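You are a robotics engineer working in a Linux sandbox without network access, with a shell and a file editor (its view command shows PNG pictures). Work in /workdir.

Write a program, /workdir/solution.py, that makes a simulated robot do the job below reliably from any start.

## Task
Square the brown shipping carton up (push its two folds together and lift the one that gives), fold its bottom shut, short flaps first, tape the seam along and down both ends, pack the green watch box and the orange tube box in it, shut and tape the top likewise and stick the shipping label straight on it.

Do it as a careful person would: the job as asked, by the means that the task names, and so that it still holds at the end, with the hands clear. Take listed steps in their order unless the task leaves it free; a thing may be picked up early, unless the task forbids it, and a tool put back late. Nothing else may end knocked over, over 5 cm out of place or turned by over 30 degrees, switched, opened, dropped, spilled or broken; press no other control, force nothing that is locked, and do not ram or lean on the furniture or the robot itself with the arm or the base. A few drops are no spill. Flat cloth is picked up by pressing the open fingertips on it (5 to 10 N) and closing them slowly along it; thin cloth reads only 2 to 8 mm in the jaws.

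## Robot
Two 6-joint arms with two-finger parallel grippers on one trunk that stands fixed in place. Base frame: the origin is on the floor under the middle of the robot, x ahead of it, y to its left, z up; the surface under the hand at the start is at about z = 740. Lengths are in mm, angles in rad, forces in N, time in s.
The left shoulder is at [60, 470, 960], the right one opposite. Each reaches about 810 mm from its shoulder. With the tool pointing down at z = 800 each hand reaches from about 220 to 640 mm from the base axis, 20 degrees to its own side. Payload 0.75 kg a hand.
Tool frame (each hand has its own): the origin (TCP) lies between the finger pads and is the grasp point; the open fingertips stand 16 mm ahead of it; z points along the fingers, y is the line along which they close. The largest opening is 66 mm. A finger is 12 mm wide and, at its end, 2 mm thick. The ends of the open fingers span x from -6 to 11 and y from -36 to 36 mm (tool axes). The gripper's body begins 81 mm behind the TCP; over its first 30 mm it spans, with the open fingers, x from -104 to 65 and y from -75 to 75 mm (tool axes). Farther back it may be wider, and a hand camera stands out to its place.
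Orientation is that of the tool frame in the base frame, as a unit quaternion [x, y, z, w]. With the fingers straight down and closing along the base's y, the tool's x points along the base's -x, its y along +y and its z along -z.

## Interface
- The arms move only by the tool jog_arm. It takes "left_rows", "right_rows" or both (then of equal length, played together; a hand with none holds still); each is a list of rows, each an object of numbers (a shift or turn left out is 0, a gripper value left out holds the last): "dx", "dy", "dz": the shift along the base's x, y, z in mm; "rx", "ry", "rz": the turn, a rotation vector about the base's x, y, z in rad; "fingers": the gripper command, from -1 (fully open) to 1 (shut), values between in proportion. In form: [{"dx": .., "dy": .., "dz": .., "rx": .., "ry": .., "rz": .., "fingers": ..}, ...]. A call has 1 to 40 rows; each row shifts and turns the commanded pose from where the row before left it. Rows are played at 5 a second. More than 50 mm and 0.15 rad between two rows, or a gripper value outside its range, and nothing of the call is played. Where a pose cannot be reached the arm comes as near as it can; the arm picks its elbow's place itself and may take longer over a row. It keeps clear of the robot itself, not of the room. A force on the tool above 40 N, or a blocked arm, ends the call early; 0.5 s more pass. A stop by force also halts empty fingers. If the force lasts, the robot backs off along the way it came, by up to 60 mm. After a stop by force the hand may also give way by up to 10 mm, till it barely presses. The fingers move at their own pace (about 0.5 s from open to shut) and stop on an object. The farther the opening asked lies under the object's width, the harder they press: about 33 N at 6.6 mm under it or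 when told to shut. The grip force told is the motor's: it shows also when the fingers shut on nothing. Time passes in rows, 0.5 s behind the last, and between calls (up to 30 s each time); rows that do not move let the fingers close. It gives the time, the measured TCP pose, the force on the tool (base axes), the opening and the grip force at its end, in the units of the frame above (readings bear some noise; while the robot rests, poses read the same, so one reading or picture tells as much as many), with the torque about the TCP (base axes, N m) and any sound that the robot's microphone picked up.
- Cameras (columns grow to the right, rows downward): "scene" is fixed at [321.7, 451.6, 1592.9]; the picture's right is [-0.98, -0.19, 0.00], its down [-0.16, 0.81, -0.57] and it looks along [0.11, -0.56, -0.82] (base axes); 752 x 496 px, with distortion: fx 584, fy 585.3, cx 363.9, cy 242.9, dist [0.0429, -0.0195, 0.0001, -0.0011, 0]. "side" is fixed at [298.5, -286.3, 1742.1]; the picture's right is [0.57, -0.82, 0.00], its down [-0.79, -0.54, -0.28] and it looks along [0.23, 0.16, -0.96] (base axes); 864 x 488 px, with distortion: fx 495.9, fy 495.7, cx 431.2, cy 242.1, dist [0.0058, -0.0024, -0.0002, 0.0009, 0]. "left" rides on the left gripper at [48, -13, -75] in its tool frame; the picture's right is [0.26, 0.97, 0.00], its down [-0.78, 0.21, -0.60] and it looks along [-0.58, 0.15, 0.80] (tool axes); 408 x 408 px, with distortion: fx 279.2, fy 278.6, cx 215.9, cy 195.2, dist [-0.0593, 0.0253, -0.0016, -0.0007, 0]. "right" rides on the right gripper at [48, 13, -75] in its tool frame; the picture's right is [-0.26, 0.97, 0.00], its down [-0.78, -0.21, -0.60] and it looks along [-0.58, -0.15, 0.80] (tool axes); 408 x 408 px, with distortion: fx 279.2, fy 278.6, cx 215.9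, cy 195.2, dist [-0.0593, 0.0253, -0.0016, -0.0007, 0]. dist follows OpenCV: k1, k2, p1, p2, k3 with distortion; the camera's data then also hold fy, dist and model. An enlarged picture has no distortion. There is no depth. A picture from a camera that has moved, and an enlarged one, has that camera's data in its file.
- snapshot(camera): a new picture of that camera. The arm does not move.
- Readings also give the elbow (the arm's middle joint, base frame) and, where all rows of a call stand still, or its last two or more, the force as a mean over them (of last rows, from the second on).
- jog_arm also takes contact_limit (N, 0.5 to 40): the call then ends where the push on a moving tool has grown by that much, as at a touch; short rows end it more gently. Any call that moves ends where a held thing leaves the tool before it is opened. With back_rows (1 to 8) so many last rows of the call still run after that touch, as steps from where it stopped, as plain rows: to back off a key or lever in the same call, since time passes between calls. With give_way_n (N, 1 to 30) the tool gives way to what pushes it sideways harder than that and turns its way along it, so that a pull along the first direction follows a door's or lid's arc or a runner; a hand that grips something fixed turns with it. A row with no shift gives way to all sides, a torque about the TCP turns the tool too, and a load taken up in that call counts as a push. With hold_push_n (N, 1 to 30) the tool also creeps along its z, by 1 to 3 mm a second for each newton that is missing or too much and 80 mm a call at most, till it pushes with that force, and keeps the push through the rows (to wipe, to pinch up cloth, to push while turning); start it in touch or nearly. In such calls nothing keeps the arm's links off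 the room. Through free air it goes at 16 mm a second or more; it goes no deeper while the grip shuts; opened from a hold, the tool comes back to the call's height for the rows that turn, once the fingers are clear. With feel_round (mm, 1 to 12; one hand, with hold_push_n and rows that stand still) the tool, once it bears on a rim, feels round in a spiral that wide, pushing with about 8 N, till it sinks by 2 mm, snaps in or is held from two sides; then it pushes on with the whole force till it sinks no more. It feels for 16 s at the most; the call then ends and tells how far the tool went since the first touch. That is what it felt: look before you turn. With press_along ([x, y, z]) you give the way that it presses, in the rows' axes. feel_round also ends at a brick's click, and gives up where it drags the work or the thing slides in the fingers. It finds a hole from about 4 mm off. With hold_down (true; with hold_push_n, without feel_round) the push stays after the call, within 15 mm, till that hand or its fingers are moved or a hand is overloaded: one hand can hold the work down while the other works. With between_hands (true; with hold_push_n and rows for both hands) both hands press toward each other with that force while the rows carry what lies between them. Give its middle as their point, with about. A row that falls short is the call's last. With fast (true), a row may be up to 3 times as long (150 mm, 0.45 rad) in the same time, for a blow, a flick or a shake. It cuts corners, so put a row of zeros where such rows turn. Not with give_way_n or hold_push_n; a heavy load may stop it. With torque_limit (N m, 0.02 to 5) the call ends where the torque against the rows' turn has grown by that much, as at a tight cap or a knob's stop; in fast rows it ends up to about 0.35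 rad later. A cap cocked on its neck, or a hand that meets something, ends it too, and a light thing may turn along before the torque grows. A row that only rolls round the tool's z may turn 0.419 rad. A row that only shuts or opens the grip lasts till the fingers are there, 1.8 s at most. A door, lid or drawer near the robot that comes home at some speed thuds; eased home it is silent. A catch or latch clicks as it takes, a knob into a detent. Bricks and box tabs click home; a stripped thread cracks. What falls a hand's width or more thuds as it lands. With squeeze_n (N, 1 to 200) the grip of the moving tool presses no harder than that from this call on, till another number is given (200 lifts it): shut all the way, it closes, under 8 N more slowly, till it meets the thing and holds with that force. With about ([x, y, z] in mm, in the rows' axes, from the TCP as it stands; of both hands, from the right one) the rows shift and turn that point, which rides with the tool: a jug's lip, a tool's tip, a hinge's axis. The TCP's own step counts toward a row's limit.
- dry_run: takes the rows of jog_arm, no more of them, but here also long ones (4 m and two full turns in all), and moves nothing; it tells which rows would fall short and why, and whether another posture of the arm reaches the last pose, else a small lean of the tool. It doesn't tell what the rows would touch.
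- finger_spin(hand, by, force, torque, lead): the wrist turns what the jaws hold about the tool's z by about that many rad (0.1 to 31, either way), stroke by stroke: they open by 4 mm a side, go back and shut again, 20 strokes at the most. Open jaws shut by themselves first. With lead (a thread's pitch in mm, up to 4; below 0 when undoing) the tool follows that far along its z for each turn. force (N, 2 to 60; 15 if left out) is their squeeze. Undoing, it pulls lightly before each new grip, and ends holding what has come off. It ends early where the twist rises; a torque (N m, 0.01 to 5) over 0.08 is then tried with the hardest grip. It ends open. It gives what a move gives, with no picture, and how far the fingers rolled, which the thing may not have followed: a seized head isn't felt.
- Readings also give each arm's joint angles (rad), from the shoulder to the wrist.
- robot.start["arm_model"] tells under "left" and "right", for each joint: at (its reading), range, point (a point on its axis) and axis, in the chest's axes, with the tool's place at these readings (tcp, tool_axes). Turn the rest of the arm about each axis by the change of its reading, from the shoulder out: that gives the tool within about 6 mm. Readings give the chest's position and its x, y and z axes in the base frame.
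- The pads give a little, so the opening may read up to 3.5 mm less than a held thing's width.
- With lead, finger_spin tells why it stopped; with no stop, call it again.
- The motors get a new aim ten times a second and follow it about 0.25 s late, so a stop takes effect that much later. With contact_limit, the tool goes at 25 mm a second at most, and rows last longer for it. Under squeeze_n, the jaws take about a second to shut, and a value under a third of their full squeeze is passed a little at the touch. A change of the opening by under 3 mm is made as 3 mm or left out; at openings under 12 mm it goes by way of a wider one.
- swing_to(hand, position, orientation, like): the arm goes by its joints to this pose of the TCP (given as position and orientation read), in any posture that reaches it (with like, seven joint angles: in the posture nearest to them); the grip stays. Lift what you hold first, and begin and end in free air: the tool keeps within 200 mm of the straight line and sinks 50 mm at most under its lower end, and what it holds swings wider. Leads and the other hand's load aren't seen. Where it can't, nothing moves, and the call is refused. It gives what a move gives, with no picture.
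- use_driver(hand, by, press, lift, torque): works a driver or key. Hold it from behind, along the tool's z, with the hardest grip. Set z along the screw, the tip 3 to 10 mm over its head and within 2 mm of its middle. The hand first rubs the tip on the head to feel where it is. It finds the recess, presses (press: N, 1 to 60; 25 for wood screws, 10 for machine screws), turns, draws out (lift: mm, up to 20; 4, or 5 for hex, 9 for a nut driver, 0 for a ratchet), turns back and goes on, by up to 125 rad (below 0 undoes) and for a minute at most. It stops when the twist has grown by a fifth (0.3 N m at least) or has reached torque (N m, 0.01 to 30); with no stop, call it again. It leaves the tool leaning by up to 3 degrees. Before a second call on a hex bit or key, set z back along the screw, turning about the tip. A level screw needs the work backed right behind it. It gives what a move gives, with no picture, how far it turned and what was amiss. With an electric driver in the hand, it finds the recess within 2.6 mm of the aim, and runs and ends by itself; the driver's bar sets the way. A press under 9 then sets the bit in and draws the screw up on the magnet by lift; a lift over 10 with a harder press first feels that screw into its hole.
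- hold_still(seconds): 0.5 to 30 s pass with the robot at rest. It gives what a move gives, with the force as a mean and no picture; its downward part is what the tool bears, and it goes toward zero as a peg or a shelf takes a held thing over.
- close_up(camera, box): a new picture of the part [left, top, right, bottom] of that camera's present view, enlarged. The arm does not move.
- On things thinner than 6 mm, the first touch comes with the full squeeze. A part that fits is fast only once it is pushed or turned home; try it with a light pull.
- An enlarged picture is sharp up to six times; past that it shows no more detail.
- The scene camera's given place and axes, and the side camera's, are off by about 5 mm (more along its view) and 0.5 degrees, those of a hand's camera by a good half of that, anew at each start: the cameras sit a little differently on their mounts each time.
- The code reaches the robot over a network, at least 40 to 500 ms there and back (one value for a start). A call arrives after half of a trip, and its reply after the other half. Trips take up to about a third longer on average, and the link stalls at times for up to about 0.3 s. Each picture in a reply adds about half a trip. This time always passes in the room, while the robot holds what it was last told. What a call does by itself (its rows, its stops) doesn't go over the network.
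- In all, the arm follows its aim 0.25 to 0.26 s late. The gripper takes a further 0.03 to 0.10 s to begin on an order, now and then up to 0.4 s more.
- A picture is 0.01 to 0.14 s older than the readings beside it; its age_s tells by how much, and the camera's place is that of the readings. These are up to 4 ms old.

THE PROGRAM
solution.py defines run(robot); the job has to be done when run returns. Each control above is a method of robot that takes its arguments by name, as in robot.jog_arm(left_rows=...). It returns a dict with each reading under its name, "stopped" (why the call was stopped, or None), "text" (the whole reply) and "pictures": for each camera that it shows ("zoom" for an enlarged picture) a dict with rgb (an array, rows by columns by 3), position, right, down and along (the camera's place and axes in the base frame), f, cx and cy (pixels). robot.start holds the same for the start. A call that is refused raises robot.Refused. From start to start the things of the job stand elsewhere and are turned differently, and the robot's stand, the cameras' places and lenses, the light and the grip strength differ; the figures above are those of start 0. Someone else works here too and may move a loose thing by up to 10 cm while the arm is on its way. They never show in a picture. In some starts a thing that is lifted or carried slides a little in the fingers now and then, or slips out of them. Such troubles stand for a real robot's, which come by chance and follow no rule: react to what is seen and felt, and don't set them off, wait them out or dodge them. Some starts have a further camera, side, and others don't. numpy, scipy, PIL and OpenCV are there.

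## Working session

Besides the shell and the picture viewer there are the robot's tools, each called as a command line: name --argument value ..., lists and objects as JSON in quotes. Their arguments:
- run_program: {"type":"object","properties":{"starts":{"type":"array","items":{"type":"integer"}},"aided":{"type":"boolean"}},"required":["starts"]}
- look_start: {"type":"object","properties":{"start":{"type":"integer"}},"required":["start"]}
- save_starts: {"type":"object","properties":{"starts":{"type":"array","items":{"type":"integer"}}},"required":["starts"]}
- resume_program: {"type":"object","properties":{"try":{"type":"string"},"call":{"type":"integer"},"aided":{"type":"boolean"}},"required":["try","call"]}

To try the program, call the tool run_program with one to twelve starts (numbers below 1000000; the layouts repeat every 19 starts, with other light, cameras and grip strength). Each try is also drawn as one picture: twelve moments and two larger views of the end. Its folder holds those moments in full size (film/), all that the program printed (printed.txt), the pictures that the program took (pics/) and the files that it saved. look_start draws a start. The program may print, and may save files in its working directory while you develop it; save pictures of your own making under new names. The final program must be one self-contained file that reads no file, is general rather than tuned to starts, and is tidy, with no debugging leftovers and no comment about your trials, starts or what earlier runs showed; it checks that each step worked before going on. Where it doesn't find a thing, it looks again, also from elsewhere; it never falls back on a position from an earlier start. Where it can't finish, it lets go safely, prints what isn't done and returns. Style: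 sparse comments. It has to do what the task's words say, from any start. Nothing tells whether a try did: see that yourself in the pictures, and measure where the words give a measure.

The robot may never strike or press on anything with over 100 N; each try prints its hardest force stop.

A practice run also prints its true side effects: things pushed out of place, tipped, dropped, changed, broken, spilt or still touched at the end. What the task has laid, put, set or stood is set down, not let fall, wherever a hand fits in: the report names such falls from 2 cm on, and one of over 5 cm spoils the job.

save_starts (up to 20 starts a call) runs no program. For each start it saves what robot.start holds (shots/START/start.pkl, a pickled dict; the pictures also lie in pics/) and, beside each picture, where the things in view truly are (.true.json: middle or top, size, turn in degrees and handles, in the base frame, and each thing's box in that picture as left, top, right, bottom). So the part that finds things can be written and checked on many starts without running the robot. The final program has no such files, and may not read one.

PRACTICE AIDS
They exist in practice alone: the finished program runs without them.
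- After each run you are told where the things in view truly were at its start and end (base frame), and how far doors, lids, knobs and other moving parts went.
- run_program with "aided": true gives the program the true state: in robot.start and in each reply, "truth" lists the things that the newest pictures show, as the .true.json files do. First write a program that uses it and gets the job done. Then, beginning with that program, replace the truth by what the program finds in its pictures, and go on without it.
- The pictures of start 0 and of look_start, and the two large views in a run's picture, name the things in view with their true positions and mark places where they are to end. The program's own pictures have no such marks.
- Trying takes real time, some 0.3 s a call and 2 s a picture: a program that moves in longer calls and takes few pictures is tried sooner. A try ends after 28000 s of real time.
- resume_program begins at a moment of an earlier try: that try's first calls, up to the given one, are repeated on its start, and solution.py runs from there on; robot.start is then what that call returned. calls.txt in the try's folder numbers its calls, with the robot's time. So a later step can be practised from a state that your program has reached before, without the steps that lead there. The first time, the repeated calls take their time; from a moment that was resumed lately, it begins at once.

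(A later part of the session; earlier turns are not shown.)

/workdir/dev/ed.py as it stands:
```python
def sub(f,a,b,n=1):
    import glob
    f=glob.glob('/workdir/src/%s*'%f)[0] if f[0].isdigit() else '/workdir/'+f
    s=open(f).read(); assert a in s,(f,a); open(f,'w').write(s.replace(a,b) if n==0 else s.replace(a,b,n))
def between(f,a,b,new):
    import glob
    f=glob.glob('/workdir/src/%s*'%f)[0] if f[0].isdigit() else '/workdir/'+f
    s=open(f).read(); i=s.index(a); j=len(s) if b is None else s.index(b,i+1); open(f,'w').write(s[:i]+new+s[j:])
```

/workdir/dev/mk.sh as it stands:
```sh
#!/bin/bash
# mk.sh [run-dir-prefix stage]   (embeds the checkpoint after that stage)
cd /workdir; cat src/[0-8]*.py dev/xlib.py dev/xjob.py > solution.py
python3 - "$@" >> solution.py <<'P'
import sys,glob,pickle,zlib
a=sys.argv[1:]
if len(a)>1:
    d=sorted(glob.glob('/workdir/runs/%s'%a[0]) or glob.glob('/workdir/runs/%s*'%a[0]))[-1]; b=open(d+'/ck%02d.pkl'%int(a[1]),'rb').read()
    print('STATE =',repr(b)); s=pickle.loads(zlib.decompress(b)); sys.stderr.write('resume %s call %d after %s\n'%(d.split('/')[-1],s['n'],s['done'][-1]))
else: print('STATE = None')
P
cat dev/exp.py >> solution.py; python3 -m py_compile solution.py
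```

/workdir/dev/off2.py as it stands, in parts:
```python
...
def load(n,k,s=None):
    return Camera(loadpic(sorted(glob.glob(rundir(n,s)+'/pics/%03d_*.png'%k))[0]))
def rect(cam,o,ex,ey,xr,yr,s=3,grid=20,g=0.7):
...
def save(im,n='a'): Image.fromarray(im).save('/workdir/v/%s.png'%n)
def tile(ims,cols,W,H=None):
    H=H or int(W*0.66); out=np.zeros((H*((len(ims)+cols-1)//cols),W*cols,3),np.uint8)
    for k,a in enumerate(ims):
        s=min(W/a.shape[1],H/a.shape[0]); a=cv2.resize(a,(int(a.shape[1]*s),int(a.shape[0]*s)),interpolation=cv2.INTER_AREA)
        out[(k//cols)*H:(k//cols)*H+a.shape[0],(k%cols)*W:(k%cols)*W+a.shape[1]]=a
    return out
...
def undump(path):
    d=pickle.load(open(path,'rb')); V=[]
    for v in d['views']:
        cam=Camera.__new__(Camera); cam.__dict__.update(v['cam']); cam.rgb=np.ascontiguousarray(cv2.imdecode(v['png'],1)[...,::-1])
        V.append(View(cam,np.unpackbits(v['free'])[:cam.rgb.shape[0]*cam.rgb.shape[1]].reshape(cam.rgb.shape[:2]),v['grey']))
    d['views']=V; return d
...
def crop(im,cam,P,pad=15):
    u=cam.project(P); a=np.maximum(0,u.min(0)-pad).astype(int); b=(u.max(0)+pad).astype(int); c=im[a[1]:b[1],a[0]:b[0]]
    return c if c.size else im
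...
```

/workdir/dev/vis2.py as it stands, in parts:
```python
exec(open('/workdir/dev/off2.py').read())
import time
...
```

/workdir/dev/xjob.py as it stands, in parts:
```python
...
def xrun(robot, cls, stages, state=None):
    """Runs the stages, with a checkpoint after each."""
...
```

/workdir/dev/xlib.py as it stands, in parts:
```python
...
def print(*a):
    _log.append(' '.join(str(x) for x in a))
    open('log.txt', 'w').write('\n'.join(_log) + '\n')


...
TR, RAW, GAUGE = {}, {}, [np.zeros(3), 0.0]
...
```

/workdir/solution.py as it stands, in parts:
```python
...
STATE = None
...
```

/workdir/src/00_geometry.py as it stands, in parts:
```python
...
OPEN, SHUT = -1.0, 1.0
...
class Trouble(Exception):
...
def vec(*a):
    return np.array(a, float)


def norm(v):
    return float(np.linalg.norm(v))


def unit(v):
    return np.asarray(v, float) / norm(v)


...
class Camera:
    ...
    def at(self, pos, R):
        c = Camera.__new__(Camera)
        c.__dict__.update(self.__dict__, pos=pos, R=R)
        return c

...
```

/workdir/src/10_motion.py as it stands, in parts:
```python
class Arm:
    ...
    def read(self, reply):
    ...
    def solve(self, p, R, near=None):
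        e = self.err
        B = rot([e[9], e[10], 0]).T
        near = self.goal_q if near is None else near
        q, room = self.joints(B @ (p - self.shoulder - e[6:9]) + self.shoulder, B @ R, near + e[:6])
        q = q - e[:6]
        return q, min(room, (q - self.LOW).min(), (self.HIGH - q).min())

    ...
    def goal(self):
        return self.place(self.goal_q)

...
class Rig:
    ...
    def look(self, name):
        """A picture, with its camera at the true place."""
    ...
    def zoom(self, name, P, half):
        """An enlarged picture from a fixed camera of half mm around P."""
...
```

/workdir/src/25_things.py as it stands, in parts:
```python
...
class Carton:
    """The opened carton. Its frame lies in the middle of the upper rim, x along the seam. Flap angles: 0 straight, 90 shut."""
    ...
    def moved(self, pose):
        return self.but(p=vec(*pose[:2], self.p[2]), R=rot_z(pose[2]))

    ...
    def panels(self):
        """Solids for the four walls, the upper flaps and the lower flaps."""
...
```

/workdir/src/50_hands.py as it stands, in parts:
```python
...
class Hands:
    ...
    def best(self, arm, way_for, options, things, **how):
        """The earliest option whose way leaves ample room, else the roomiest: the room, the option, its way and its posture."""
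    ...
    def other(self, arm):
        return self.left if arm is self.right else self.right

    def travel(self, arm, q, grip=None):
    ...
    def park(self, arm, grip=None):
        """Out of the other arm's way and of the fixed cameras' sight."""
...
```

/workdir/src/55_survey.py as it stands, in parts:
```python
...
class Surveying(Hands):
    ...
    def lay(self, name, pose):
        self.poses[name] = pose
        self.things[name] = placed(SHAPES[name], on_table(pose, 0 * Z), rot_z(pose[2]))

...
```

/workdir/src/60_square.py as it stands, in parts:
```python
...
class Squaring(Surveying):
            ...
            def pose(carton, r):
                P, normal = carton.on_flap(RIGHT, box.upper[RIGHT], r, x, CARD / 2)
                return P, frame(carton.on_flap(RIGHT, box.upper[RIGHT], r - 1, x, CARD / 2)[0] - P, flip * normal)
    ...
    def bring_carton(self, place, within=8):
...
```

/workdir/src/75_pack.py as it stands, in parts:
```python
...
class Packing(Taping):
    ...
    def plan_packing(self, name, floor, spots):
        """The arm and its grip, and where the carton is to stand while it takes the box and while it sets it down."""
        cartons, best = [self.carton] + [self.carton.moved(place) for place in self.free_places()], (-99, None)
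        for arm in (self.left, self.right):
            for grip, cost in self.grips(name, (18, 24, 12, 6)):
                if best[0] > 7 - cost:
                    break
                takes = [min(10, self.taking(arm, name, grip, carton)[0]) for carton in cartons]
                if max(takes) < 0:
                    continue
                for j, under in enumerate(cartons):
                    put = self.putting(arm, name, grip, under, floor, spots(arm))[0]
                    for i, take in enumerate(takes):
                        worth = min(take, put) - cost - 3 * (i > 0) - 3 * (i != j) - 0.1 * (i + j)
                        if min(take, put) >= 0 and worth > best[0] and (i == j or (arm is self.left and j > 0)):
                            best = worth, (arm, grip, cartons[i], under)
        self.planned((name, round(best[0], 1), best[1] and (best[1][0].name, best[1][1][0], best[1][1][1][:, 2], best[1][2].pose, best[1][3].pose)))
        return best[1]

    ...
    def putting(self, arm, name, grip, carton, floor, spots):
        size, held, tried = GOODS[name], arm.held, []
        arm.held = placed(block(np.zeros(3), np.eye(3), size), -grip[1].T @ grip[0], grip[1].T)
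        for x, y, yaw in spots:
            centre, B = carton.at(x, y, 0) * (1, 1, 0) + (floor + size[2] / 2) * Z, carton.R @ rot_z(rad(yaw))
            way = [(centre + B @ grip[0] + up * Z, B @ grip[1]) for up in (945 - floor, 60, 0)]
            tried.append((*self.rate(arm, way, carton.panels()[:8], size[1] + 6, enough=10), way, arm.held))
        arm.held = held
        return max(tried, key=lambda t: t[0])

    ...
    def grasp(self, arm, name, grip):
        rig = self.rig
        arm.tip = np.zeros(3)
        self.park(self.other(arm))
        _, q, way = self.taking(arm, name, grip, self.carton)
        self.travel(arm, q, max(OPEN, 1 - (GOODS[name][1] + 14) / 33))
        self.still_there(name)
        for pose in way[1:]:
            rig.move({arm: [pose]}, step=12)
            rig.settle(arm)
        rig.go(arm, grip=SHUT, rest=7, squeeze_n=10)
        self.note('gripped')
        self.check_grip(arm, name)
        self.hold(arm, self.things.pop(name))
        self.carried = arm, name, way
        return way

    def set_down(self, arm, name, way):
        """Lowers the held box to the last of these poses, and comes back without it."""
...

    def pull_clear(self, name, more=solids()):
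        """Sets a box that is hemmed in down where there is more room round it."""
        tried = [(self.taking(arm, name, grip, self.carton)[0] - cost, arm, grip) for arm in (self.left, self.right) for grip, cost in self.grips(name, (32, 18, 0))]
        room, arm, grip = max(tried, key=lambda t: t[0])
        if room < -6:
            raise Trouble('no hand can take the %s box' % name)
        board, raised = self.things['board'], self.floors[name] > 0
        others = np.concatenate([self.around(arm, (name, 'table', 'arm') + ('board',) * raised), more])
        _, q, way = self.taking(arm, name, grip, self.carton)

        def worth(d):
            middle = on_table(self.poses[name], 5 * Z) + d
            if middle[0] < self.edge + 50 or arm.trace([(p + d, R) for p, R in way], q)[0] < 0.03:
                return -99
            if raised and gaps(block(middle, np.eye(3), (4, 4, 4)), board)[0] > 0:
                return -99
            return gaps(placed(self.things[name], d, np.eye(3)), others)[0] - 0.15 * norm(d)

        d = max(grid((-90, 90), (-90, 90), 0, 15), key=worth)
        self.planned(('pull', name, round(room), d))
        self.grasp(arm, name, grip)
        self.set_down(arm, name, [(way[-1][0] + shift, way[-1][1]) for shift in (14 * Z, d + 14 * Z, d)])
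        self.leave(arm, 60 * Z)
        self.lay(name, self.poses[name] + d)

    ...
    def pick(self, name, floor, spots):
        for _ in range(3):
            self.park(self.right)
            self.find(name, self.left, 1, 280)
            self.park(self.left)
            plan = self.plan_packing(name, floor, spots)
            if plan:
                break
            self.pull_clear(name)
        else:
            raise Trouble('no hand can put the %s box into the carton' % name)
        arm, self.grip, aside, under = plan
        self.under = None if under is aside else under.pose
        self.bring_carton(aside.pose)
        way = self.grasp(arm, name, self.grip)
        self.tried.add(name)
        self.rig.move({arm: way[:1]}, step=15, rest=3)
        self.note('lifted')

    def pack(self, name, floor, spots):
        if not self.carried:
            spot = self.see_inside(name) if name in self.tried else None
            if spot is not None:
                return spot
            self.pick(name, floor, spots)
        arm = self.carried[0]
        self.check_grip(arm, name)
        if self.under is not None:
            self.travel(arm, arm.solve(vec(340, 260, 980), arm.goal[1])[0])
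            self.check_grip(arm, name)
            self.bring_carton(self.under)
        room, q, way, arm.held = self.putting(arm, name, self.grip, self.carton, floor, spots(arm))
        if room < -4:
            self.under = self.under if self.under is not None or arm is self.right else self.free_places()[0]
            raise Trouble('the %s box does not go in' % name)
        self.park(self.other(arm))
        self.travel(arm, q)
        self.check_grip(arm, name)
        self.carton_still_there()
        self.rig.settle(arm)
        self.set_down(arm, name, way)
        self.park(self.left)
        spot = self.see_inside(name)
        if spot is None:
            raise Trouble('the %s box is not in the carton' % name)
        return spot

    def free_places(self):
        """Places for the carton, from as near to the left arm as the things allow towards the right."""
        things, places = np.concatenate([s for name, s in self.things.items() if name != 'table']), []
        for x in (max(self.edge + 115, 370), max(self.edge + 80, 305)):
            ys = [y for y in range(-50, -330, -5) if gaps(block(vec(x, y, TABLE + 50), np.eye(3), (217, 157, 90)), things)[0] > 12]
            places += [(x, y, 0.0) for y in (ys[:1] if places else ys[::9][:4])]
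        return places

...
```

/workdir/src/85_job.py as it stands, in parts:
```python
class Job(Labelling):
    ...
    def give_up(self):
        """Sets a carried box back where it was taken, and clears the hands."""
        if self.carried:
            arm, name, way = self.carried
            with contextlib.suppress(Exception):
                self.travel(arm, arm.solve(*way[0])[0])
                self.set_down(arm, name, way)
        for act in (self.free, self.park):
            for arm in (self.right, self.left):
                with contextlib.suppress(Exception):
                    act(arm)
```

```bash
cd /workdir && cat dev/ed.py && python3 - <<'E'
exec(open('dev/ed.py').read())
sub('75',"""            way = [(centre + B @ grip[0] + up * Z, B @ grip[1]) for up in (945 - floor, 60, 0)]
""","""            way = [(centre + B @ grip[0] + carton.R @ vec(0, back * arm.side, up), B @ grip[1]) for back, up in ((35, 945 - floor), (12, 870 - floor), (0, 45), (0, 0))]
""")
sub('75','''        """The arm and its grip, and where the carton is to stand while it takes the box and while it sets it down."""''','''        """The arm and its grip, and where the carton is to stand while it takes the box."""''')
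sub('75',"best = worth, (arm, grip, cartons[i], under)","best = worth, (arm, grip, cartons[i].pose)")
sub('75',"best[1][2].pose, best[1][3].pose)","best[1][2])")
sub('75',"""        arm, self.grip, aside, under = plan
        self.under = None if under is aside else under.pose
        self.bring_carton(aside.pose)
""","""        arm, self.grip, place = plan
        self.bring_carton(place)
""")
between('75',"        if self.under is not None:\n","        self.park(self.other(arm))\n        self.travel(arm, q)","""        for within in (8, 3) if arm is self.left else ():
            places = [self.carton.pose] + self.free_places()
            rooms = [self.putting(arm, name, self.grip, self.carton.moved(place), floor, spots(arm))[0] - 5 * (i > 0) - 0.1 * i for i, place in enumerate(places)]
            if np.argmax(rooms):
                self.travel(arm, arm.solve(vec(340, 260, 980), arm.goal[1])[0])
                self.bring_carton(places[np.argmax(rooms)], within)
        room, q, way, arm.held = self.putting(arm, name, self.grip, self.carton, floor, spots(arm))
        if room < -4:
            self.set_back()
            raise Trouble('the %s box does not go in' % name)
""")
sub('75',"    def pull_clear(self","""    def set_back(self):
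        arm, name, way = self.carried
        self.travel(arm, arm.solve(*way[0])[0])
        self.set_down(arm, name, way)
        self.lay(name, self.poses[name])

    def pull_clear(self""")
sub('85',"""        if self.carried:
            arm, name, way = self.carried
            with contextlib.suppress(Exception):
                self.travel(arm, arm.solve(*way[0])[0])
                self.set_down(arm, name, way)
""","""        if self.carried:
            with contextlib.suppress(Exception):
                self.set_back()
""")
E
sed -n '/def pack(/,/def free_places/p' src/75_pack.py
cat > dev/exp.py <<'E'
class Dev(Truthful, Job):
    labels = ('laying',)

    def note(self, tag=''):
        super().note(tag)
        if tag in ('gun', 'ready'):
            for n in ('right', 'scene', 'side'): self.rig.look(n)
        if tag == 'ready': raise SystemExit

    def take_gun(self):
        go = self.rig.go
        def spy(arm, *a, **k):
            if k.get('grip') == SHUT:
                t = TR['red tape gun']; print('before', arm.pose[0], arm.goal[0], arm.force, arm.q, t['centre'], t['yaw'], t['tilt']); self.rig.look('right'); self.rig.zoom('scene', arm.point, 200); print(TR['red tape gun'])
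            r = go(arm, *a, **k)
            if k.get('grip') == SHUT:
                self.rig.look('right'); print('after', arm.pose[0], arm.force, TR['red tape gun'])
            return r
        self.rig.go = spy
        super().take_gun()
        del self.rig.go


def run(robot):
    try: xrun(robot, Dev, 99, STATE)
    except SystemExit: pass
E
dev/mk.sh 058_start48 3
```

```text
def sub(f,a,b,n=1):
    import glob
    f=glob.glob('/workdir/src/%s*'%f)[0] if f[0].isdigit() else '/workdir/'+f
    s=open(f).read(); assert a in s,(f,a); open(f,'w').write(s.replace(a,b) if n==0 else s.replace(a,b,n))
def between(f,a,b,new):
    import glob
    f=glob.glob('/workdir/src/%s*'%f)[0] if f[0].isdigit() else '/workdir/'+f
    s=open(f).read(); i=s.index(a); j=len(s) if b is None else s.index(b,i+1); open(f,'w').write(s[:i]+new+s[j:])
    def pack(self, name, floor, spots):
        if not self.carried:
            spot = self.see_inside(name) if name in self.tried else None
            if spot is not None:
                return spot
            self.pick(name, floor, spots)
        arm = self.carried[0]
        self.check_grip(arm, name)
        for within in (8, 3) if arm is self.left else ():
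            places = [self.carton.pose] + self.free_places()
            rooms = [self.putting(arm, name, self.grip, self.carton.moved(place), floor, spots(arm))[0] - 5 * (i > 0) - 0.1 * i for i, place in enumerate(places)]
            if np.argmax(rooms):
                self.travel(arm, arm.solve(vec(340, 260, 980), arm.goal[1])[0])
                self.bring_carton(places[np.argmax(rooms)], within)
        room, q, way, arm.held = self.putting(arm, name, self.grip, self.carton, floor, spots(arm))
        if room < -4:
            self.set_back()
            raise Trouble('the %s box does not go in' % name)
        self.park(self.other(arm))
        self.travel(arm, q)
        self.check_grip(arm, name)
        self.carton_still_there()
        self.rig.settle(arm)
        self.set_down(arm, name, way)
        self.park(self.left)
        spot = self.see_inside(name)
        if spot is None:
            raise Trouble('the %s box is not in the carton' % name)
        return spot

    def free_places(self):resume 058_start48 call 220 after fold the near short flap of the bottom
```

```bash
cd /workdir && python3 - <<'E'
exec(open('dev/ed.py').read())
sub('75',"""        cartons, best = [self.carton] + [self.carton.moved(place) for place in self.free_places()], (-99, None)
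""","""        self.places, best = self.free_places(), (-99, None)
        cartons = [self.carton] + [self.carton.moved(place) for place in self.places]
""")
sub('75',"places = [self.carton.pose] + self.free_places()","places = [self.carton.pose] + self.places")
E
dev/mk.sh 058_start48 3
```

```text
resume 058_start48 call 220 after fold the near short flap of the bottom
```

resume_program --try "058_start48" --call 220 --aided true

```text
start 48: the program ran to its end; ended at 449 s after 77 calls; force stops 1, the hardest at 46 N; side effects: post carton back bottom is still touched; post gun is still touched; post carton front bottom is still touched; picture: runs/059_start48/film.png
truly, at the start (base frame, mm): brown shipping carton middle [384.0, -96.0, 742.0], turned -85.0 degrees; green watch box middle [329.0, 306.0, 770.0], turned -102.0 degrees; brown shipping carton inside top [338.0, -100.0, 818.0], turned -85.0 degrees; orange tube box middle [430.0, 216.0, 768.0], turned -2.0 degrees; shipping label middle [558.0, 194.0, 815.0], turned -77.0 degrees; brown shipping carton left bottom flap middle [295.0, -74.0, 748.0], turned to 0.0 degrees (shut 90.0, open 0.0); brown shipping carton front bottom flap middle [293.0, -104.0, 742.0], turned to 0.0 degrees (shut 90.0, open 0.0); brown shipping carton left wall middle [382.0, -66.0, 748.0], turned to 2.0 degrees (shut 90.0, open 0.0); order board middle [374.0, 269.0, 744.0], turned -81.0 degrees; brown shipping carton back bottom flap middle [306.0, -254.0, 751.0], turned to 0.0 degrees (shut 90.0, open 0.0); brown shipping carton left top flap middle [469.0, -59.0, 748.0], turned to 0.0 degrees (shut 90.0, open 0.0); brown shipping carton back wall middle [397.0, -246.0, 751.0], turned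 to 178.0 degrees (shut 90.0, open 0.0); brown shipping carton front top flap middle [475.0, -89.0, 742.0], turned to 0.0 degrees (shut 90.0, open 0.0); brown shipping carton right bottom flap middle [313.0, -283.0, 744.0], turned to -0.0 degrees (shut 90.0, open 0.0); brown shipping carton right wall middle [400.0, -276.0, 744.0], turned to 2.0 degrees (shut 90.0, open 0.0); label feeder middle [583.0, 200.0, 777.0], turned -77.0 degrees
truly, at the end (base frame, mm): brown shipping carton middle [360.0, -30.0, 869.0], turned -177.0 degrees; green watch box middle [329.0, 306.0, 770.0], turned -102.0 degrees; brown shipping carton inside top [365.0, -106.0, 916.0], turned -177.0 degrees; orange tube box middle [430.0, 216.0, 768.0], turned -2.0 degrees; shipping label middle [558.0, 194.0, 815.0], turned -77.0 degrees; brown shipping carton back bottom flap middle [364.0, -145.0, 922.0], turned to 90.4 degrees (shut 90.0, open 0.0); brown shipping carton front bottom flap middle [362.0, -68.0, 924.0], turned to 87.5 degrees (shut 90.0, open 0.0); brown shipping carton right bottom flap middle [294.0, -111.0, 917.0], turned to 91.9 degrees (shut 90.0, open 0.0); brown shipping carton left bottom flap middle [432.0, -102.0, 917.0], turned to 91.1 degrees (shut 90.0, open 0.0); red tape gun middle [534.0, -90.0, 1005.0], turned 34.0 degrees; brown shipping carton back wall middle [366.0, -183.0, 869.0], turned to 91.3 degrees (shut 90.0, open 0.0); brown shipping carton right wall middle [256.0, -113.0, 869.0], turned to 88.7 degrees (shut 90.0, open 0.0); brown shipping carton left wall middle [470.0, -101.0, 869.0], turned to 88.7 degrees (shut 90.0, open 0.0); brown shipping carton back top flap middle [366.0, -182.0, 778.0], turned to 1.7 degrees (shut 90.0, open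 0.0); brown shipping carton right top flap middle [257.0, -112.0, 782.0], turned to 0.4 degrees (shut 90.0, open 0.0); brown shipping carton left top flap middle [470.0, -101.0, 782.0], turned to -0.4 degrees (shut 90.0, open 0.0)
truly, parts that move: brown shipping carton left bottom flap turns from 90 (shut) to 0 (open) degrees: 0 at the start, 0 to 167.2 on the way, 91.1 at the end; brown shipping carton front bottom flap turns from 90 (shut) to 0 (open) degrees: 0 at the start, -4.5 to 87.5 on the way, 87.5 at the end; brown shipping carton left wall turns from 90 (shut) to 0 (open) degrees: 2 at the start, 2 to 135 on the way, 88.7 at the end; brown shipping carton back bottom flap turns from 90 (shut) to 0 (open) degrees: 0 at the start, -86.9 to 90.4 on the way, 90.4 at the end; brown shipping carton left top flap turns from 90 (shut) to 0 (open) degrees: 0 at the start, -0.5 to 0 on the way, -0.4 at the end; brown shipping carton back wall turns from 90 (shut) to 0 (open) degrees: 178 at the start, 45 to 178 on the way, 91.3 at the end; brown shipping carton front top flap turns from 90 (shut) to 0 (open) degrees: 0 at the start, -2.9 to 2.4 on the way, -0.6 at the end; brown shipping carton right bottom flap turns from 90 (shut) to 0 (open) degrees: -0 at the start, -0.1 to 167.4 on the way, 91.9 at the end
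```

```bash
cd /workdir && dev/lg "" "before|after|roller|match|name"; ls runs/059*/pics | grep png | tail -12
```

```text
#### 059_start48
  match gun     [ 438 -416]    3 views 4 clear 0.64 shown 2.8 like 0.80 err [-1  0] -0
  match gun     [ 439 -419]    6 views 4 clear 0.63 shown 1.1 like 0.96 err [ 1 -3] 3
before [ 385.63 -437.36  762.  ] [ 387.27 -436.59  761.  ] [-7.2 -0.5 12.3] [ 0.18  0.37  2.6   0.01 -0.42 -0.1 ] [ 437.85 -416.01  770.  ] 3.0660263392449414 1
{'name': 'red tape gun', 'centre': array([ 437.85, -416.01,  770.  ]), 'size': [307.0, 125.0, 58.0], 'yaw': 3.0660263392449414, 'tilt': 2, 'foot_top_z': [737.0, 803.0], 'handles': [array([ 344.88, -438.12,  767.  ])]}
after [ 388.24 -447.04  761.72] [-8.8 -6.1 14.5] {'name': 'red tape gun', 'centre': array([ 439.86, -421.01,  769.  ]), 'size': [307.0, 125.0, 58.0], 'yaw': 9.06602633924494, 'tilt': 1, 'foot_top_z': [740.0, 799.0], 'handles': [array([ 349.89, -452.12,  769.  ])]}
      roller [ 194 -352   17] off in gun [  3  13 -26] turn [-1.3  6.9  4.1] T [-0.1  0.2 -0. ]
      roller [154  24 -65] off in gun [  5  10 -24] turn [-1.3  7.   3.5] T [-0.1  0.1  0. ]
313_zoom.png
314_left.png
315_right.png
320_right.png
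321_zoom.png
323_right.png
325_right.png
326_scene.png
327_side.png
333_right.png
334_scene.png
335_side.png
```

```bash
cd /workdir && python3 - <<'E'
exec(open('dev/off2.py').read())
ims=[load(59,k).rgb for k in (320,323,325,333,321)]+[load(59,334).rgb[60:400,200:540]]
save(tile(ims,3,480,480))
E
grep -n "NOTE" runs/059*/log.txt; tail -22 runs/059*/calls.txt | cut -c1-200
```

```text
276 429.9 s snapshot
277 430.1 s snapshot
278 431.7 s jog_arm
279 432.5 s jog_arm
280 433.7 s jog_arm
281 434.7 s jog_arm
282 434.8 s snapshot
283 434.9 s close_up
284 436.8 s jog_arm
285 436.9 s snapshot
286 439.6 s jog_arm
287 439.7 s snapshot
288 439.8 s snapshot
289 440.0 s snapshot
290 441.9 s jog_arm
291 443.4 s swing_to
292 446.6 s jog_arm
293 447.4 s jog_arm
294 448.2 s jog_arm
295 448.3 s snapshot
296 448.4 s snapshot
297 448.6 s snapshot
```

View /workdir/v/a.png

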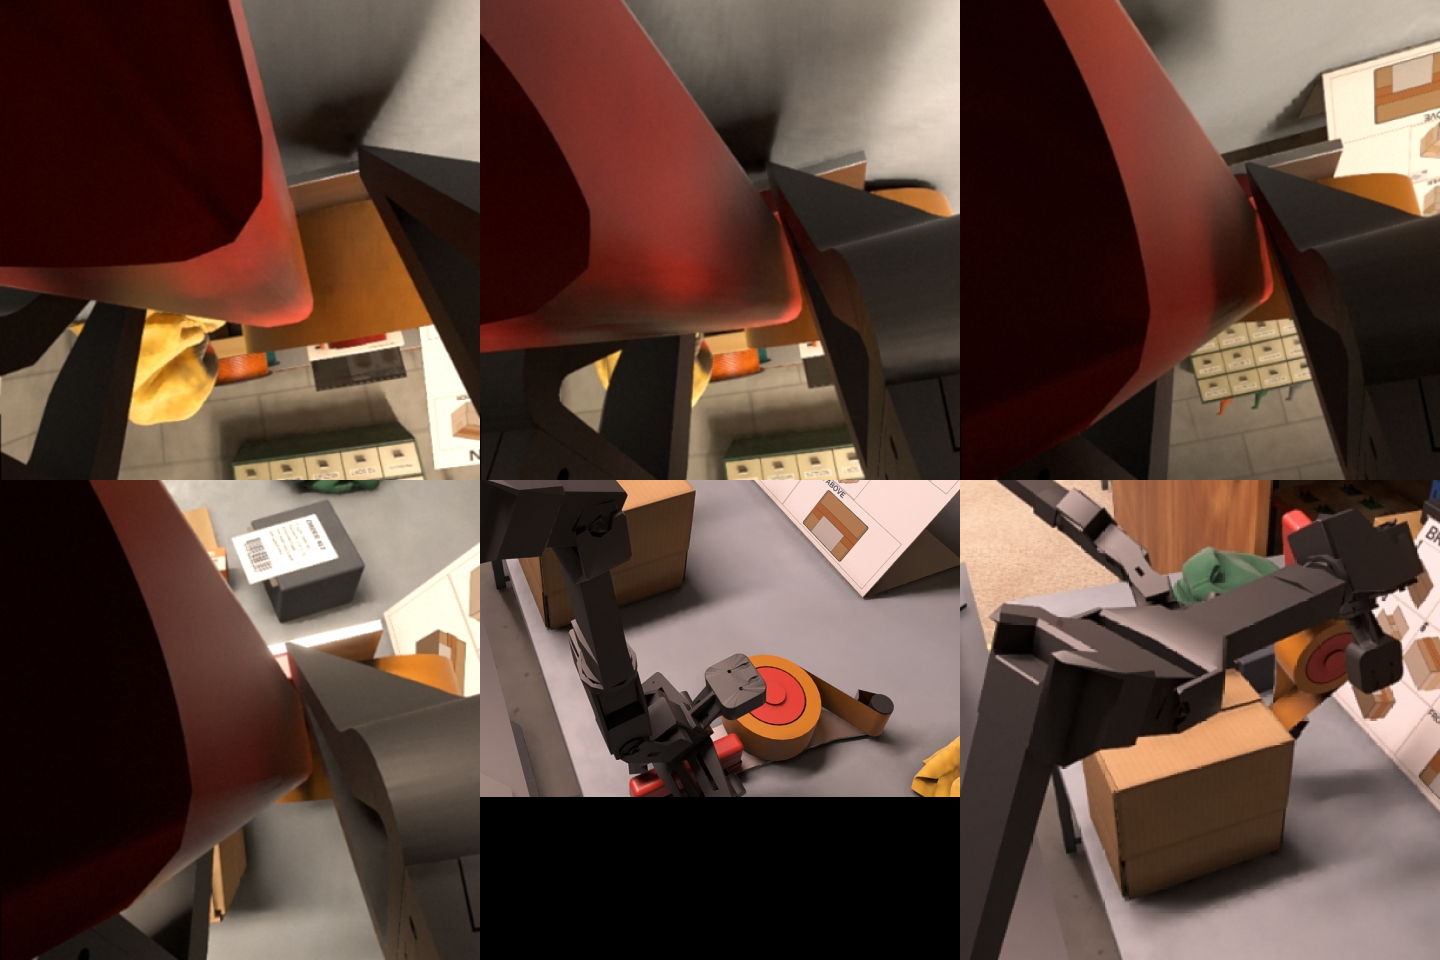

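```bash
cd /workdir && ls runs/058_start48/ | grep carton | sed -n '18,32p' | paste -sd' '; python3 - <<'E'
exec(open('dev/off2.py').read())
import glob
fs=sorted(glob.glob('runs/058_start48/d*_carton.pkl'))
ims=[]
for f in fs:
    d=undump(f); t=d['true']
    if t and d['arm'] and t['upper'][1]>40 and t['p'][1]<0:
        box=Carton(**t); print(f,box.upper)
        for v in d['views']:
            ims.append(crop(v.cam.rgb,v.cam,box.panels()[:8,:8].reshape(-1,3)))
save(tile(ims[3:9],3,480,400))
E
for d in runs/058*; do grep -E "rip|snap|^-?[0-9]+ -?[0-9]+ [0-9]+ |^aside|^after|^taped|TAPE|^ready" $d/log.txt | awk '/heard/{s=$0; sub(/.*heard: */,"",s); printf "<%s> ", s; next} /TAPE/{print $0; next} /^ready/{printf "R "; next} /^[a-z]/{printf "%s ", $1; next} {printf "%s,%s ", $1,$2}' | sed -E 's/116,-52 116,-36 //' | cut -c1-330; done 2>/dev/null | head -16
```

```text
d042_carton.pkl d043_carton.pkl d044_carton.pkl d045_carton.pkl d046_carton.pkl d047_carton.pkl d048_carton.pkl d049_carton.pkl d050_carton.pkl d051_carton.pkl d052_carton.pkl d053_carton.pkl d054_carton.pkl d055_carton.pkl d056_carton.pkl
runs/058_start48/d033_carton.pkl [91.1 87.3 91.8 90.4]
runs/058_start48/d036_carton.pkl [88.4 53.3 88.2 48.1]
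runs/058_start48/d038_carton.pkl [90.1 86.1 90.  90.3]
R 116,-52 <rip> 116,-36 <rip> 116,-20 116,-5 116,6 <rip> 113,16 102,16 102,20 100,11 <rip> 70,11 aside <rip> 40,11 <rip> 10,11 <rip> -20,11 <rip> -50,11 <rip> -80,11 after <rip> -100,11 -121,11 -121,-10 <rip> -116,-18 <rip> -116,-35 -116,-52 <snap> taped   TAPE (np.True_,)
gripped gripped gripped R <rip> 116,-52 <snap, rip> 116,-36 <rip> 116,-20 <rip> 116,-5 116,6 113,16 100,16 <rip> 98,11 <rip> 70,11 aside <rip> 39,11 <rip> 8,11 <rip> -23,11 <rip> -54,11 <rip> -85,11 <rip> after -100,11 -121,11 -121,-10 <rip> -116,-18 -116,-35 <rip, snap, rip> -116,-52 <snap> taped   TAPE (np.True_,)
R 116,-20 116,-5 116,6 113,16 100,16 <rip> 98,11 <rip> 70,11 aside <rip> 45,11 <rip> 20,11 <rip> -5,11 after <rip> -36,11 <rip> -68,11 <rip> -100,11 -121,11 -121,-10 <rip> -116,-18 <rip> -116,-35 -116,-52 <snap> taped   TAPE (np.True_,)
gripped gripped gripped gripped R <rip> 116,-52 <snap, rip> 116,-36 <rip> 116,-20 <rip> 116,-5 116,6 113,16 103,16 <rip> 101,11 <rip> 70,11 aside <rip> 40,11 <rip> 10,11 <rip> -20,11 <rip, rip> -50,11 after <rip, rip> -75,11 <rip> -100,11 -121,11 -121,-10 <rip> -116,-18 <rip> -116,-35 <snap, rip> -116,-52 <snap> taped   TAPE (np
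R 116,-52 <rip> 116,-36 <rip> 116,-20 <rip> 116,-5 116,6 113,16 103,16 <rip> 101,11 <rip> 70,11 aside <rip> 38,11 <rip> 7,11 <rip> -23,11 <rip> -55,11 after <rip> -77,11 <rip> -100,11 -121,11 -121,-10 <rip> -116,-18 -116,-35 -116,-52 taped <snap>   TAPE (np.True_,)
gripped gripped R <rip> 116,-52 <snap, rip> 116,-36 <rip> 116,-20 <rip> 116,-5 116,6 113,16 104,16 <rip> 102,11 <rip> 70,11 aside <rip> 37,11 <rip> 4,11 <rip> -29,11 <rip> -62,11 <rip> -95,11 after -100,11 -121,11 -121,-10 <rip> -116,-18 <rip> -116,-35 <snap, rip> -116,-52 <snap> taped   TAPE (np.True_,)
R 116,-20 116,-5 116,6 113,16 94,16 <rip> 92,11 <rip> 70,11 aside <rip> 46,11 <rip> 23,11 <rip> 0,11 after <rip> -33,11 -66,11 <snap, rip> -100,11 -121,11 -121,-10 <rip> -116,-18 <rip> -116,-35 -116,-52 <snap> taped   TAPE (False,)
R 116,-20 116,-5 116,6 113,16 94,16 <rip> 92,11 70,11 aside <rip> 41,11 <rip> 13,11 <rip> -15,11 <rip> after <rip, rip> -43,11 <rip> -71,11 <rip> -100,11 -121,11 -121,-10 <rip> -116,-18 <rip> -116,-35 -116,-52 <snap> taped   TAPE (np.True_,)
gripped gripped R 116,-20 116,-5 116,6 113,16 101,16 101,20 99,11 70,11 aside 40,11 10,11 -20,11 -50,11 after -75,11 -100,11 -121,11 -121,-10 -116,-18 -116,-35 <rip> -116,-52 <rip, snap> taped   TAPE (False,)
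R 116,-20 116,-5 <rip> 116,6 113,16 93,16 91,11 <rip> 70,11 aside <rip> 38,11 <rip> 7,11 <rip> -23,11 <rip> -55,11 after <rip> -77,11 <rip> -100,11 -121,11 -121,-10 <rip> -116,-18 <rip> -116,-35 <snap, rip> -116,-52 <snap> taped   TAPE (np.True_,)
R 116,-52 <rip> 116,-36 116,-20 116,-5 116,6 113,16 100,16 <rip> 98,11 <rip> 70,11 aside <rip, rip> 43,11 <rip, rip> 16,11 <rip> -10,11 after <rip> -40,11 <rip> -70,11 <rip> -100,11 -121,11 -121,-10 <rip> -116,-18 -116,-35 <rip> -116,-52 <snap> taped   TAPE (np.True_,)
gripped gripped R <rip> 116,-52 <rip> 116,-36 <rip> 116,-20 116,-5 <rip> 116,6 113,16 102,11 <rip> 70,11 aside <rip> 41,11 <rip> 12,11 <rip> -16,11 <rip> -45,11 <rip> after <rip> -72,11 <rip> -100,11 -121,11 -121,-10 <rip> -116,-18 <rip> -116,-35 <rip, snap, rip> -116,-52 <snap> taped   TAPE (np.True_,)
R 116,-52 <rip> 116,-36 116,-20 116,-5 <rip> 116,6 113,16 102,16 102,20 100,11 <rip> 70,11 aside <rip> 38,11 <rip, rip> 6,11 <rip> -25,11 after <rip> -50,11 <rip> -75,11 <rip> -100,11 -121,11 -121,-10 <rip> -116,-18 <rip> -116,-35 -116,-52 taped <snap>   TAPE (np.True_,)
gripped 
R 116,-20 116,-5 116,6 113,16 102,16 102,20 100,11 70,11 aside 46,11 23,11 0,11 after -33,11 -66,11 -100,11 -121,11 -121,-10 <rip> -116,-18 -116,-35 <rip> -116,-52 <snap> taped   TAPE (False,)
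R 116,-20 116,-5 116,6 113,16 104,16 104,20 104,24 102,11 70,11 <rip> aside 45,11 20,11 -5,11 after <snap> -36,11 -68,11 -100,11 -121,11 -121,-10 -116,-18 -116,-35 -116,-52 taped <rip> 
```

View /workdir/v/a.png

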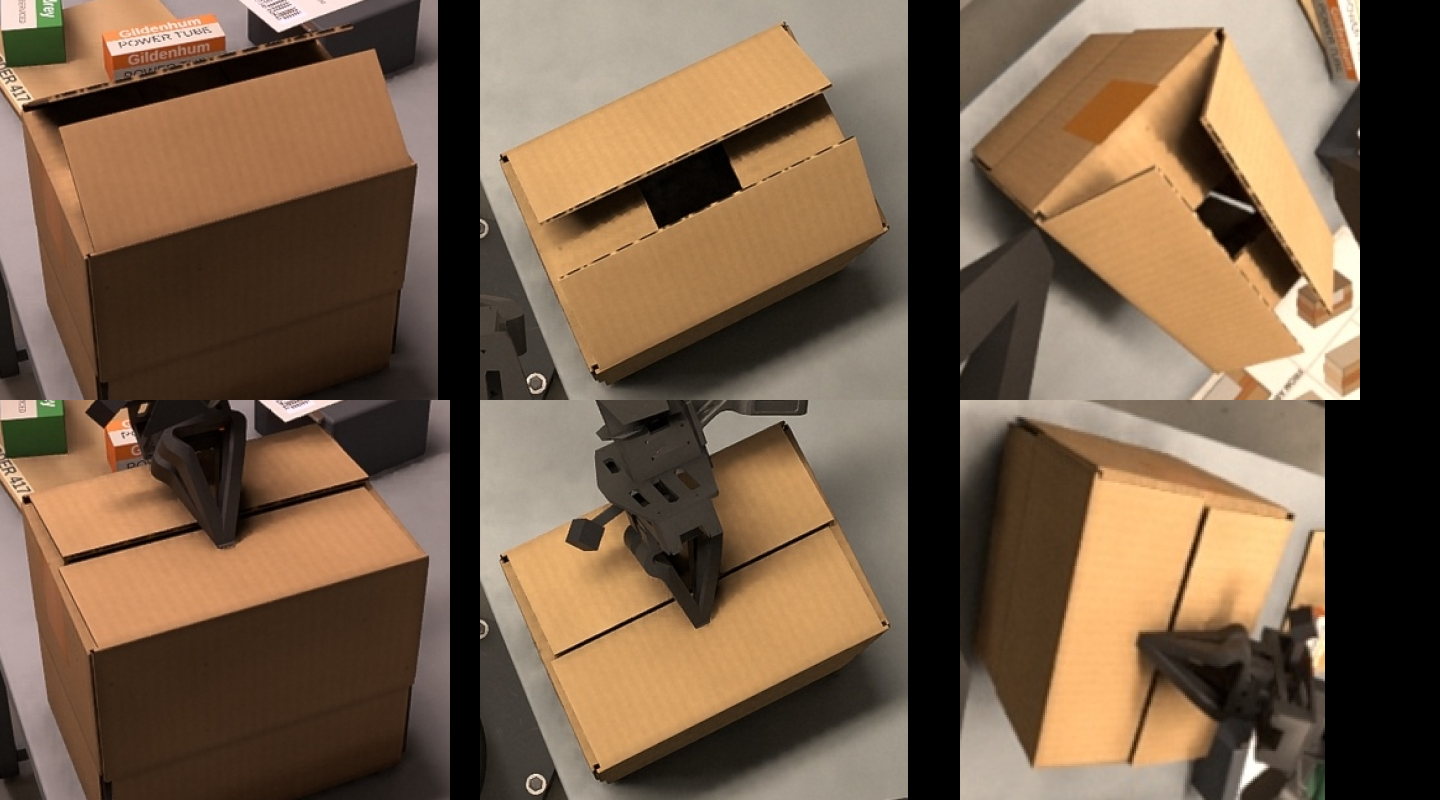

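```bash
cd /workdir && cat dev/corner.py; for s in 39 43 55; do echo "#### $s"; grep -A18 "^ready" runs/058_start$s/log.txt | grep -vE "^--" | sed -E 's/ t=[0-9]+ L \[[^]]*\] \[[^]]*\]//; s/ op [0-9.]+//; s/ tilt 0 skew.*//; s/ off in gun.*//' | paste -sd' ' | sed -E 's/ +/ /g; s/ready/\nready/g; s/ ([0-9]+ -?[0-9]+ [0-9]+ R)/\n   \1/g' | awk '/^ready/{n=0} {n++; if(n<=7)print}'; done
```

```text
import glob,re,sys
for d in sorted(glob.glob('/workdir/runs/%s*'%sys.argv[1])):
    L=open(d+'/log.txt').read().split('\n'); out=[]; n=0
    for i,(a,b) in enumerate(zip(L,L[1:])):
        if a.startswith('ready'): out=[]; n=1
        if n and a.startswith('  NOTE heard'): out.append('SNAP' if 'snap' in a else '*'*a.count('rip'))
        elif n and 'off in gun' in b:
            tag=a.split(' t=')[0].strip(); tip=re.search(r'R \[(.*?)\]',a); rol=re.search(r'roller \[(.*?)\]',b)[1].split()
            if tip and re.match(r'-?\d',tag):
                t=tip[1].split(); c=tag.split()
                if int(c[1])>-10 and int(c[0])>=int(sys.argv[2] if len(sys.argv)>2 else 30): out.append('%s,%s>%s,%s(%s,%s)'%(c[0],c[1],t[0],t[2],rol[0],rol[2]))
            if tag=='aside' and len(sys.argv)<3: n=0; print(d.split('start')[1],' '.join(out))
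        if n and (a.startswith('TROUBLE') or a.startswith('taped')): n=0; print(d.split('start')[1],' '.join(out),a[:30]*a.startswith('TR'))
#### 39

ready R [146 2 -63] [ 6 2 -3] [ 382 -107 922] yaw 2 roller [148 -4 -64]
   116 -52 80 R [108 2 -56] [10 2 -3] [ 382 -107 922] yaw 2 roller [121 1 -58]
   116 -36 80 R [108 2 -39] [ 5 1 -6] [ 382 -107 922] yaw 2 roller [121 -2 -40]
   116 -20 80 R [108 1 -22] [ 5 1 -6] [ 382 -107 922] yaw 2 roller [122 -1 -23]
   116 -5 80 R [108 -1 -5] [ 5 1 -7] [ 382 -107 922] yaw 2 roller [122 -2 -6]
   116 6 80 R [101 2 9] [-2 -2 -6] [ 382 -107 922] yaw 2 roller [116 2 7]
   113 16 79 R [97 2 16] [ 7 4 -2] [ 382 -107 922] yaw 2 roller [112 1 15]
ready R [145 -3 -64] [ 1 0 -6] [ 375 -103 848] yaw -1 roller [147 1 -64] NOTE heard: rip
   116 -52 80 R [113 -1 -57] [11 2 -6] [ 375 -103 848] yaw -1 roller [122 6 -58] NOTE heard: snap, rip
   116 -36 80 R [112 -1 -39] [ 5 1 -8] [ 375 -103 848] yaw -1 roller [121 7 -41] NOTE heard: rip
   116 -20 80 R [112 -1 -21] [ 6 0 -8] [ 375 -103 848] yaw -1 roller [121 8 -22] NOTE heard: rip
   116 -5 80 R [112 -1 -6] [ 7 1 -8] [ 375 -103 848] yaw -1 roller [121 8 -7]
   116 6 80 R [105 3 10] [ 4 0 -4] [ 375 -103 848] yaw -1 roller [113 10 9]
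   113 16 79 R [97 3 19] [ 6 3 -2] [ 375 -103 848] yaw -1 roller [102 10 17]
#### 43

ready R [143 5 -63] [ 4 2 -4] [ 371 -106 922] yaw 2 roller [146 -1 -63]
   116 -52 80 R [106 7 -59] [10 3 -4] [ 371 -106 922] yaw 2 roller [122 5 -59]
   116 -36 80 R [103 5 -41] [ 4 2 -7] [ 371 -106 922] yaw 2 roller [122 5 -42]
   116 -20 80 R [103 4 -21] [ 4 2 -7] [ 371 -106 922] yaw 2 roller [122 4 -22]
   116 -5 80 R [103 5 -5] [ 2 0 -7] [ 371 -106 922] yaw 2 roller [122 6 -6]
   116 6 80 R [96 5 9] [-2 -2 -6] [ 371 -106 922] yaw 2 roller [116 4 8]
   113 16 79 R [94 6 17] [ 7 3 -2] [ 371 -106 922] yaw 2 roller [110 9 15]
ready R [141 2 -65] [ 3 2 -4] [ 374 -110 922] yaw 4 roller [139 -4 -65]
   116 -52 80 R [106 5 -60] [11 3 -6] [ 374 -110 922] yaw 4 roller [120 0 -60]
   116 -36 80 R [103 5 -38] [ 4 1 -7] [ 374 -110 922] yaw 4 roller [122 1 -38]
   116 -20 80 R [104 4 -21] [ 4 1 -7] [ 374 -110 922] yaw 4 roller [121 2 -21]
   116 -5 80 R [104 5 -6] [ 2 0 -6] [ 374 -110 922] yaw 4 roller [122 3 -6]
   116 6 80 R [96 7 9] [-2 -2 -5] [ 374 -110 922] yaw 4 roller [113 4 8]
   113 16 79 R [93 6 17] [ 7 3 -2] [ 374 -110 922] yaw 4 roller [100 13 14]
ready R [143 3 -62] [-4 -2 -4] [ 365 -104 848] yaw 0 roller [141 15 -63]
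   116 -52 80 R [111 3 -57] [ 9 2 -5] [ 365 -104 848] yaw 0 roller [119 16 -59]
   116 -36 80 R [109 2 -40] [ 5 1 -8] [ 365 -104 848] yaw 0 roller [119 17 -42]
   116 -20 80 R [108 2 -21] [ 6 0 -7] [ 365 -104 848] yaw 0 roller [119 15 -23]
   116 -5 80 R [108 3 -6] [ 5 1 -7] [ 365 -104 848] yaw 0 roller [120 18 -8]
   116 6 80 R [99 8 10] [ 3 1 -6] [ 365 -104 848] yaw 0 roller [112 23 9]
   113 16 79 R [97 4 18] [ 6 2 -3] [ 365 -104 848] yaw 0 roller [107 18 16]
ready R [143 2 -65] [ 5 3 -4] [ 366 -103 848] yaw 0 roller [139 -6 -63]
   116 -52 80 R [104 5 -58] [ 9 3 -5] [ 366 -103 848] yaw 0 roller [122 -1 -56]
   116 -36 80 R [101 3 -39] [ 6 2 -7] [ 366 -103 848] yaw 0 roller [121 -1 -38]
   116 -20 80 R [101 2 -22] [ 4 2 -7] [ 366 -103 848] yaw 0 roller [120 -2 -21]
   116 -5 80 R [101 2 -5] [ 5 0 -7] [ 366 -103 848] yaw 0 roller [122 -2 -3] NOTE heard: rip
   116 6 80 R [93 3 7] [ 2 1 -5] [ 366 -103 848] yaw 0 roller [112 -2 8]
   113 16 79 R [88 6 19] [ 6 2 -3] [ 366 -103 848] yaw 0 roller [98 6 19]
#### 55

ready R [146 0 -61] [ 4 2 -4] [ 416 -111 922] yaw 6 roller [147 -6 -63]
   116 -52 80 R [107 1 -59] [11 4 -4] [ 416 -111 922] yaw 7 roller [120 0 -63]
   116 -36 80 R [104 2 -40] [ 0 0 -7] [ 416 -111 922] yaw 7 roller [121 7 -44]
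   116 -20 80 R [103 1 -17] [-4 -2 -6] [ 416 -111 922] yaw 7 roller [120 7 -21]
   116 -5 80 R [103 -1 0] [-4 -3 -8] [ 416 -111 922] yaw 7 roller [122 5 -4]
   116 6 80 R [103 -1 4] [-2 -1 -6] [ 416 -111 922] yaw 7 roller [120 6 0]
   113 16 79 R [98 -1 11] [ 5 2 -4] [ 416 -111 922] yaw 6 roller [116 7 6]
ready R [142 -2 -65] [ 2 1 -6] [ 422 -114 922] yaw 8 roller [146 -11 -65]
   116 -52 80 R [105 2 -57] [11 4 -3] [ 422 -114 922] yaw 8 roller [121 0 -58]
   116 -36 80 R [103 4 -33] [-4 -2 -6] [ 422 -114 922] yaw 8 roller [121 5 -35]
   116 -20 80 R [103 0 -21] [-3 -2 -7] [ 422 -114 922] yaw 8 roller [120 3 -23]
   116 -5 80 R [103 -1 -3] [-7 -3 -8] [ 422 -114 922] yaw 8 roller [122 2 -5]
   116 6 80 R [99 -2 8] [-7 -3 -6] [ 422 -114 922] yaw 8 roller [117 2 5]
   113 16 79 R [95 1 10] [10 4 -1] [ 422 -114 922] yaw 8 roller [115 4 8]
ready R [144 -1 -63] [ 4 3 -5] [403 -99 848] yaw 3 roller [143 5 -70] NOTE heard: rip
   116 -52 80 R [107 -3 -61] [10 4 -5] [403 -99 848] yaw 3 roller [123 4 -68]
   116 -36 80 R [105 -1 -40] [ 5 1 -8] [403 -99 848] yaw 3 roller [120 7 -47]
   116 -20 80 R [105 1 -22] [ 5 2 -7] [403 -99 848] yaw 3 roller [122 10 -29]
   116 -5 80 R [105 -1 -6] [ 5 1 -7] [403 -99 848] yaw 3 roller [122 9 -13]
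   116 6 80 R [102 0 10] [ 4 0 -5] [403 -99 848] yaw 3 roller [119 9 3]
   113 16 79 R [98 1 18] [ 9 4 -4] [403 -99 848] yaw 3 roller [114 12 11]
ready R [142 -2 -65] [ 6 3 -5] [403 -99 848] yaw 3 roller [151 15 -68]
   116 -52 80 R [106 1 -57] [10 3 -5] [403 -99 848] yaw 3 roller [121 21 -60]
   116 -36 80 R [105 0 -39] [ 5 1 -7] [403 -99 848] yaw 3 roller [122 21 -42]
   116 -20 80 R [104 -3 -22] [ 6 2 -6] [403 -99 848] yaw 3 roller [121 17 -25]
   116 -5 80 R [104 -3 -7] [ 3 0 -6] [403 -99 848] yaw 3 roller [121 17 -11]
   116 6 80 R [100 1 9] [ 3 1 -5] [403 -99 848] yaw 3 roller [118 22 6]
   113 16 79 R [91 5 18] [ 7 3 -3] [403 -99 848] yaw 3 roller [101 25 15]
```

```bash
cd /workdir && cat > /tmp/legs.py <<'E'
exec(open('/workdir/dev/off2.py').read())
import glob
ims=[]
for r in sorted(glob.glob('/workdir/runs/%s*'%sys.argv[1])):
    best=None
    for f in sorted(glob.glob(r+'/d*_carton.pkl')):
        d=pickle.load(open(f,'rb')); t=d['true']
        if t and d['arm'] and t['p'][2]<870:
            box=Carton(**t); P=box.at(-108.5,0,-53)
            for i,v in enumerate(d['views']):
                w=unit(v['cam']['pos']-P)@-box.R[:,0]/norm(v['cam']['pos']-P)**0.3
                if best is None or w>best[0]: best=w,f,i,box
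    if best:
        w,f,i,box=best; v=undump(f)['views'][i]
        im=rect(v.cam,box.at(-108.5,0,0),-box.R[:,1],Z,(-80,80),(-115,10),s=2,grid=0)
        cv2.putText(im,r.split('start')[1],(5,20),0,0.7,(255,255,0),2); ims.append(im)
save(tile(ims,4,320,250))
E
python3 /tmp/legs.py 058
```

```text
(no output)
```

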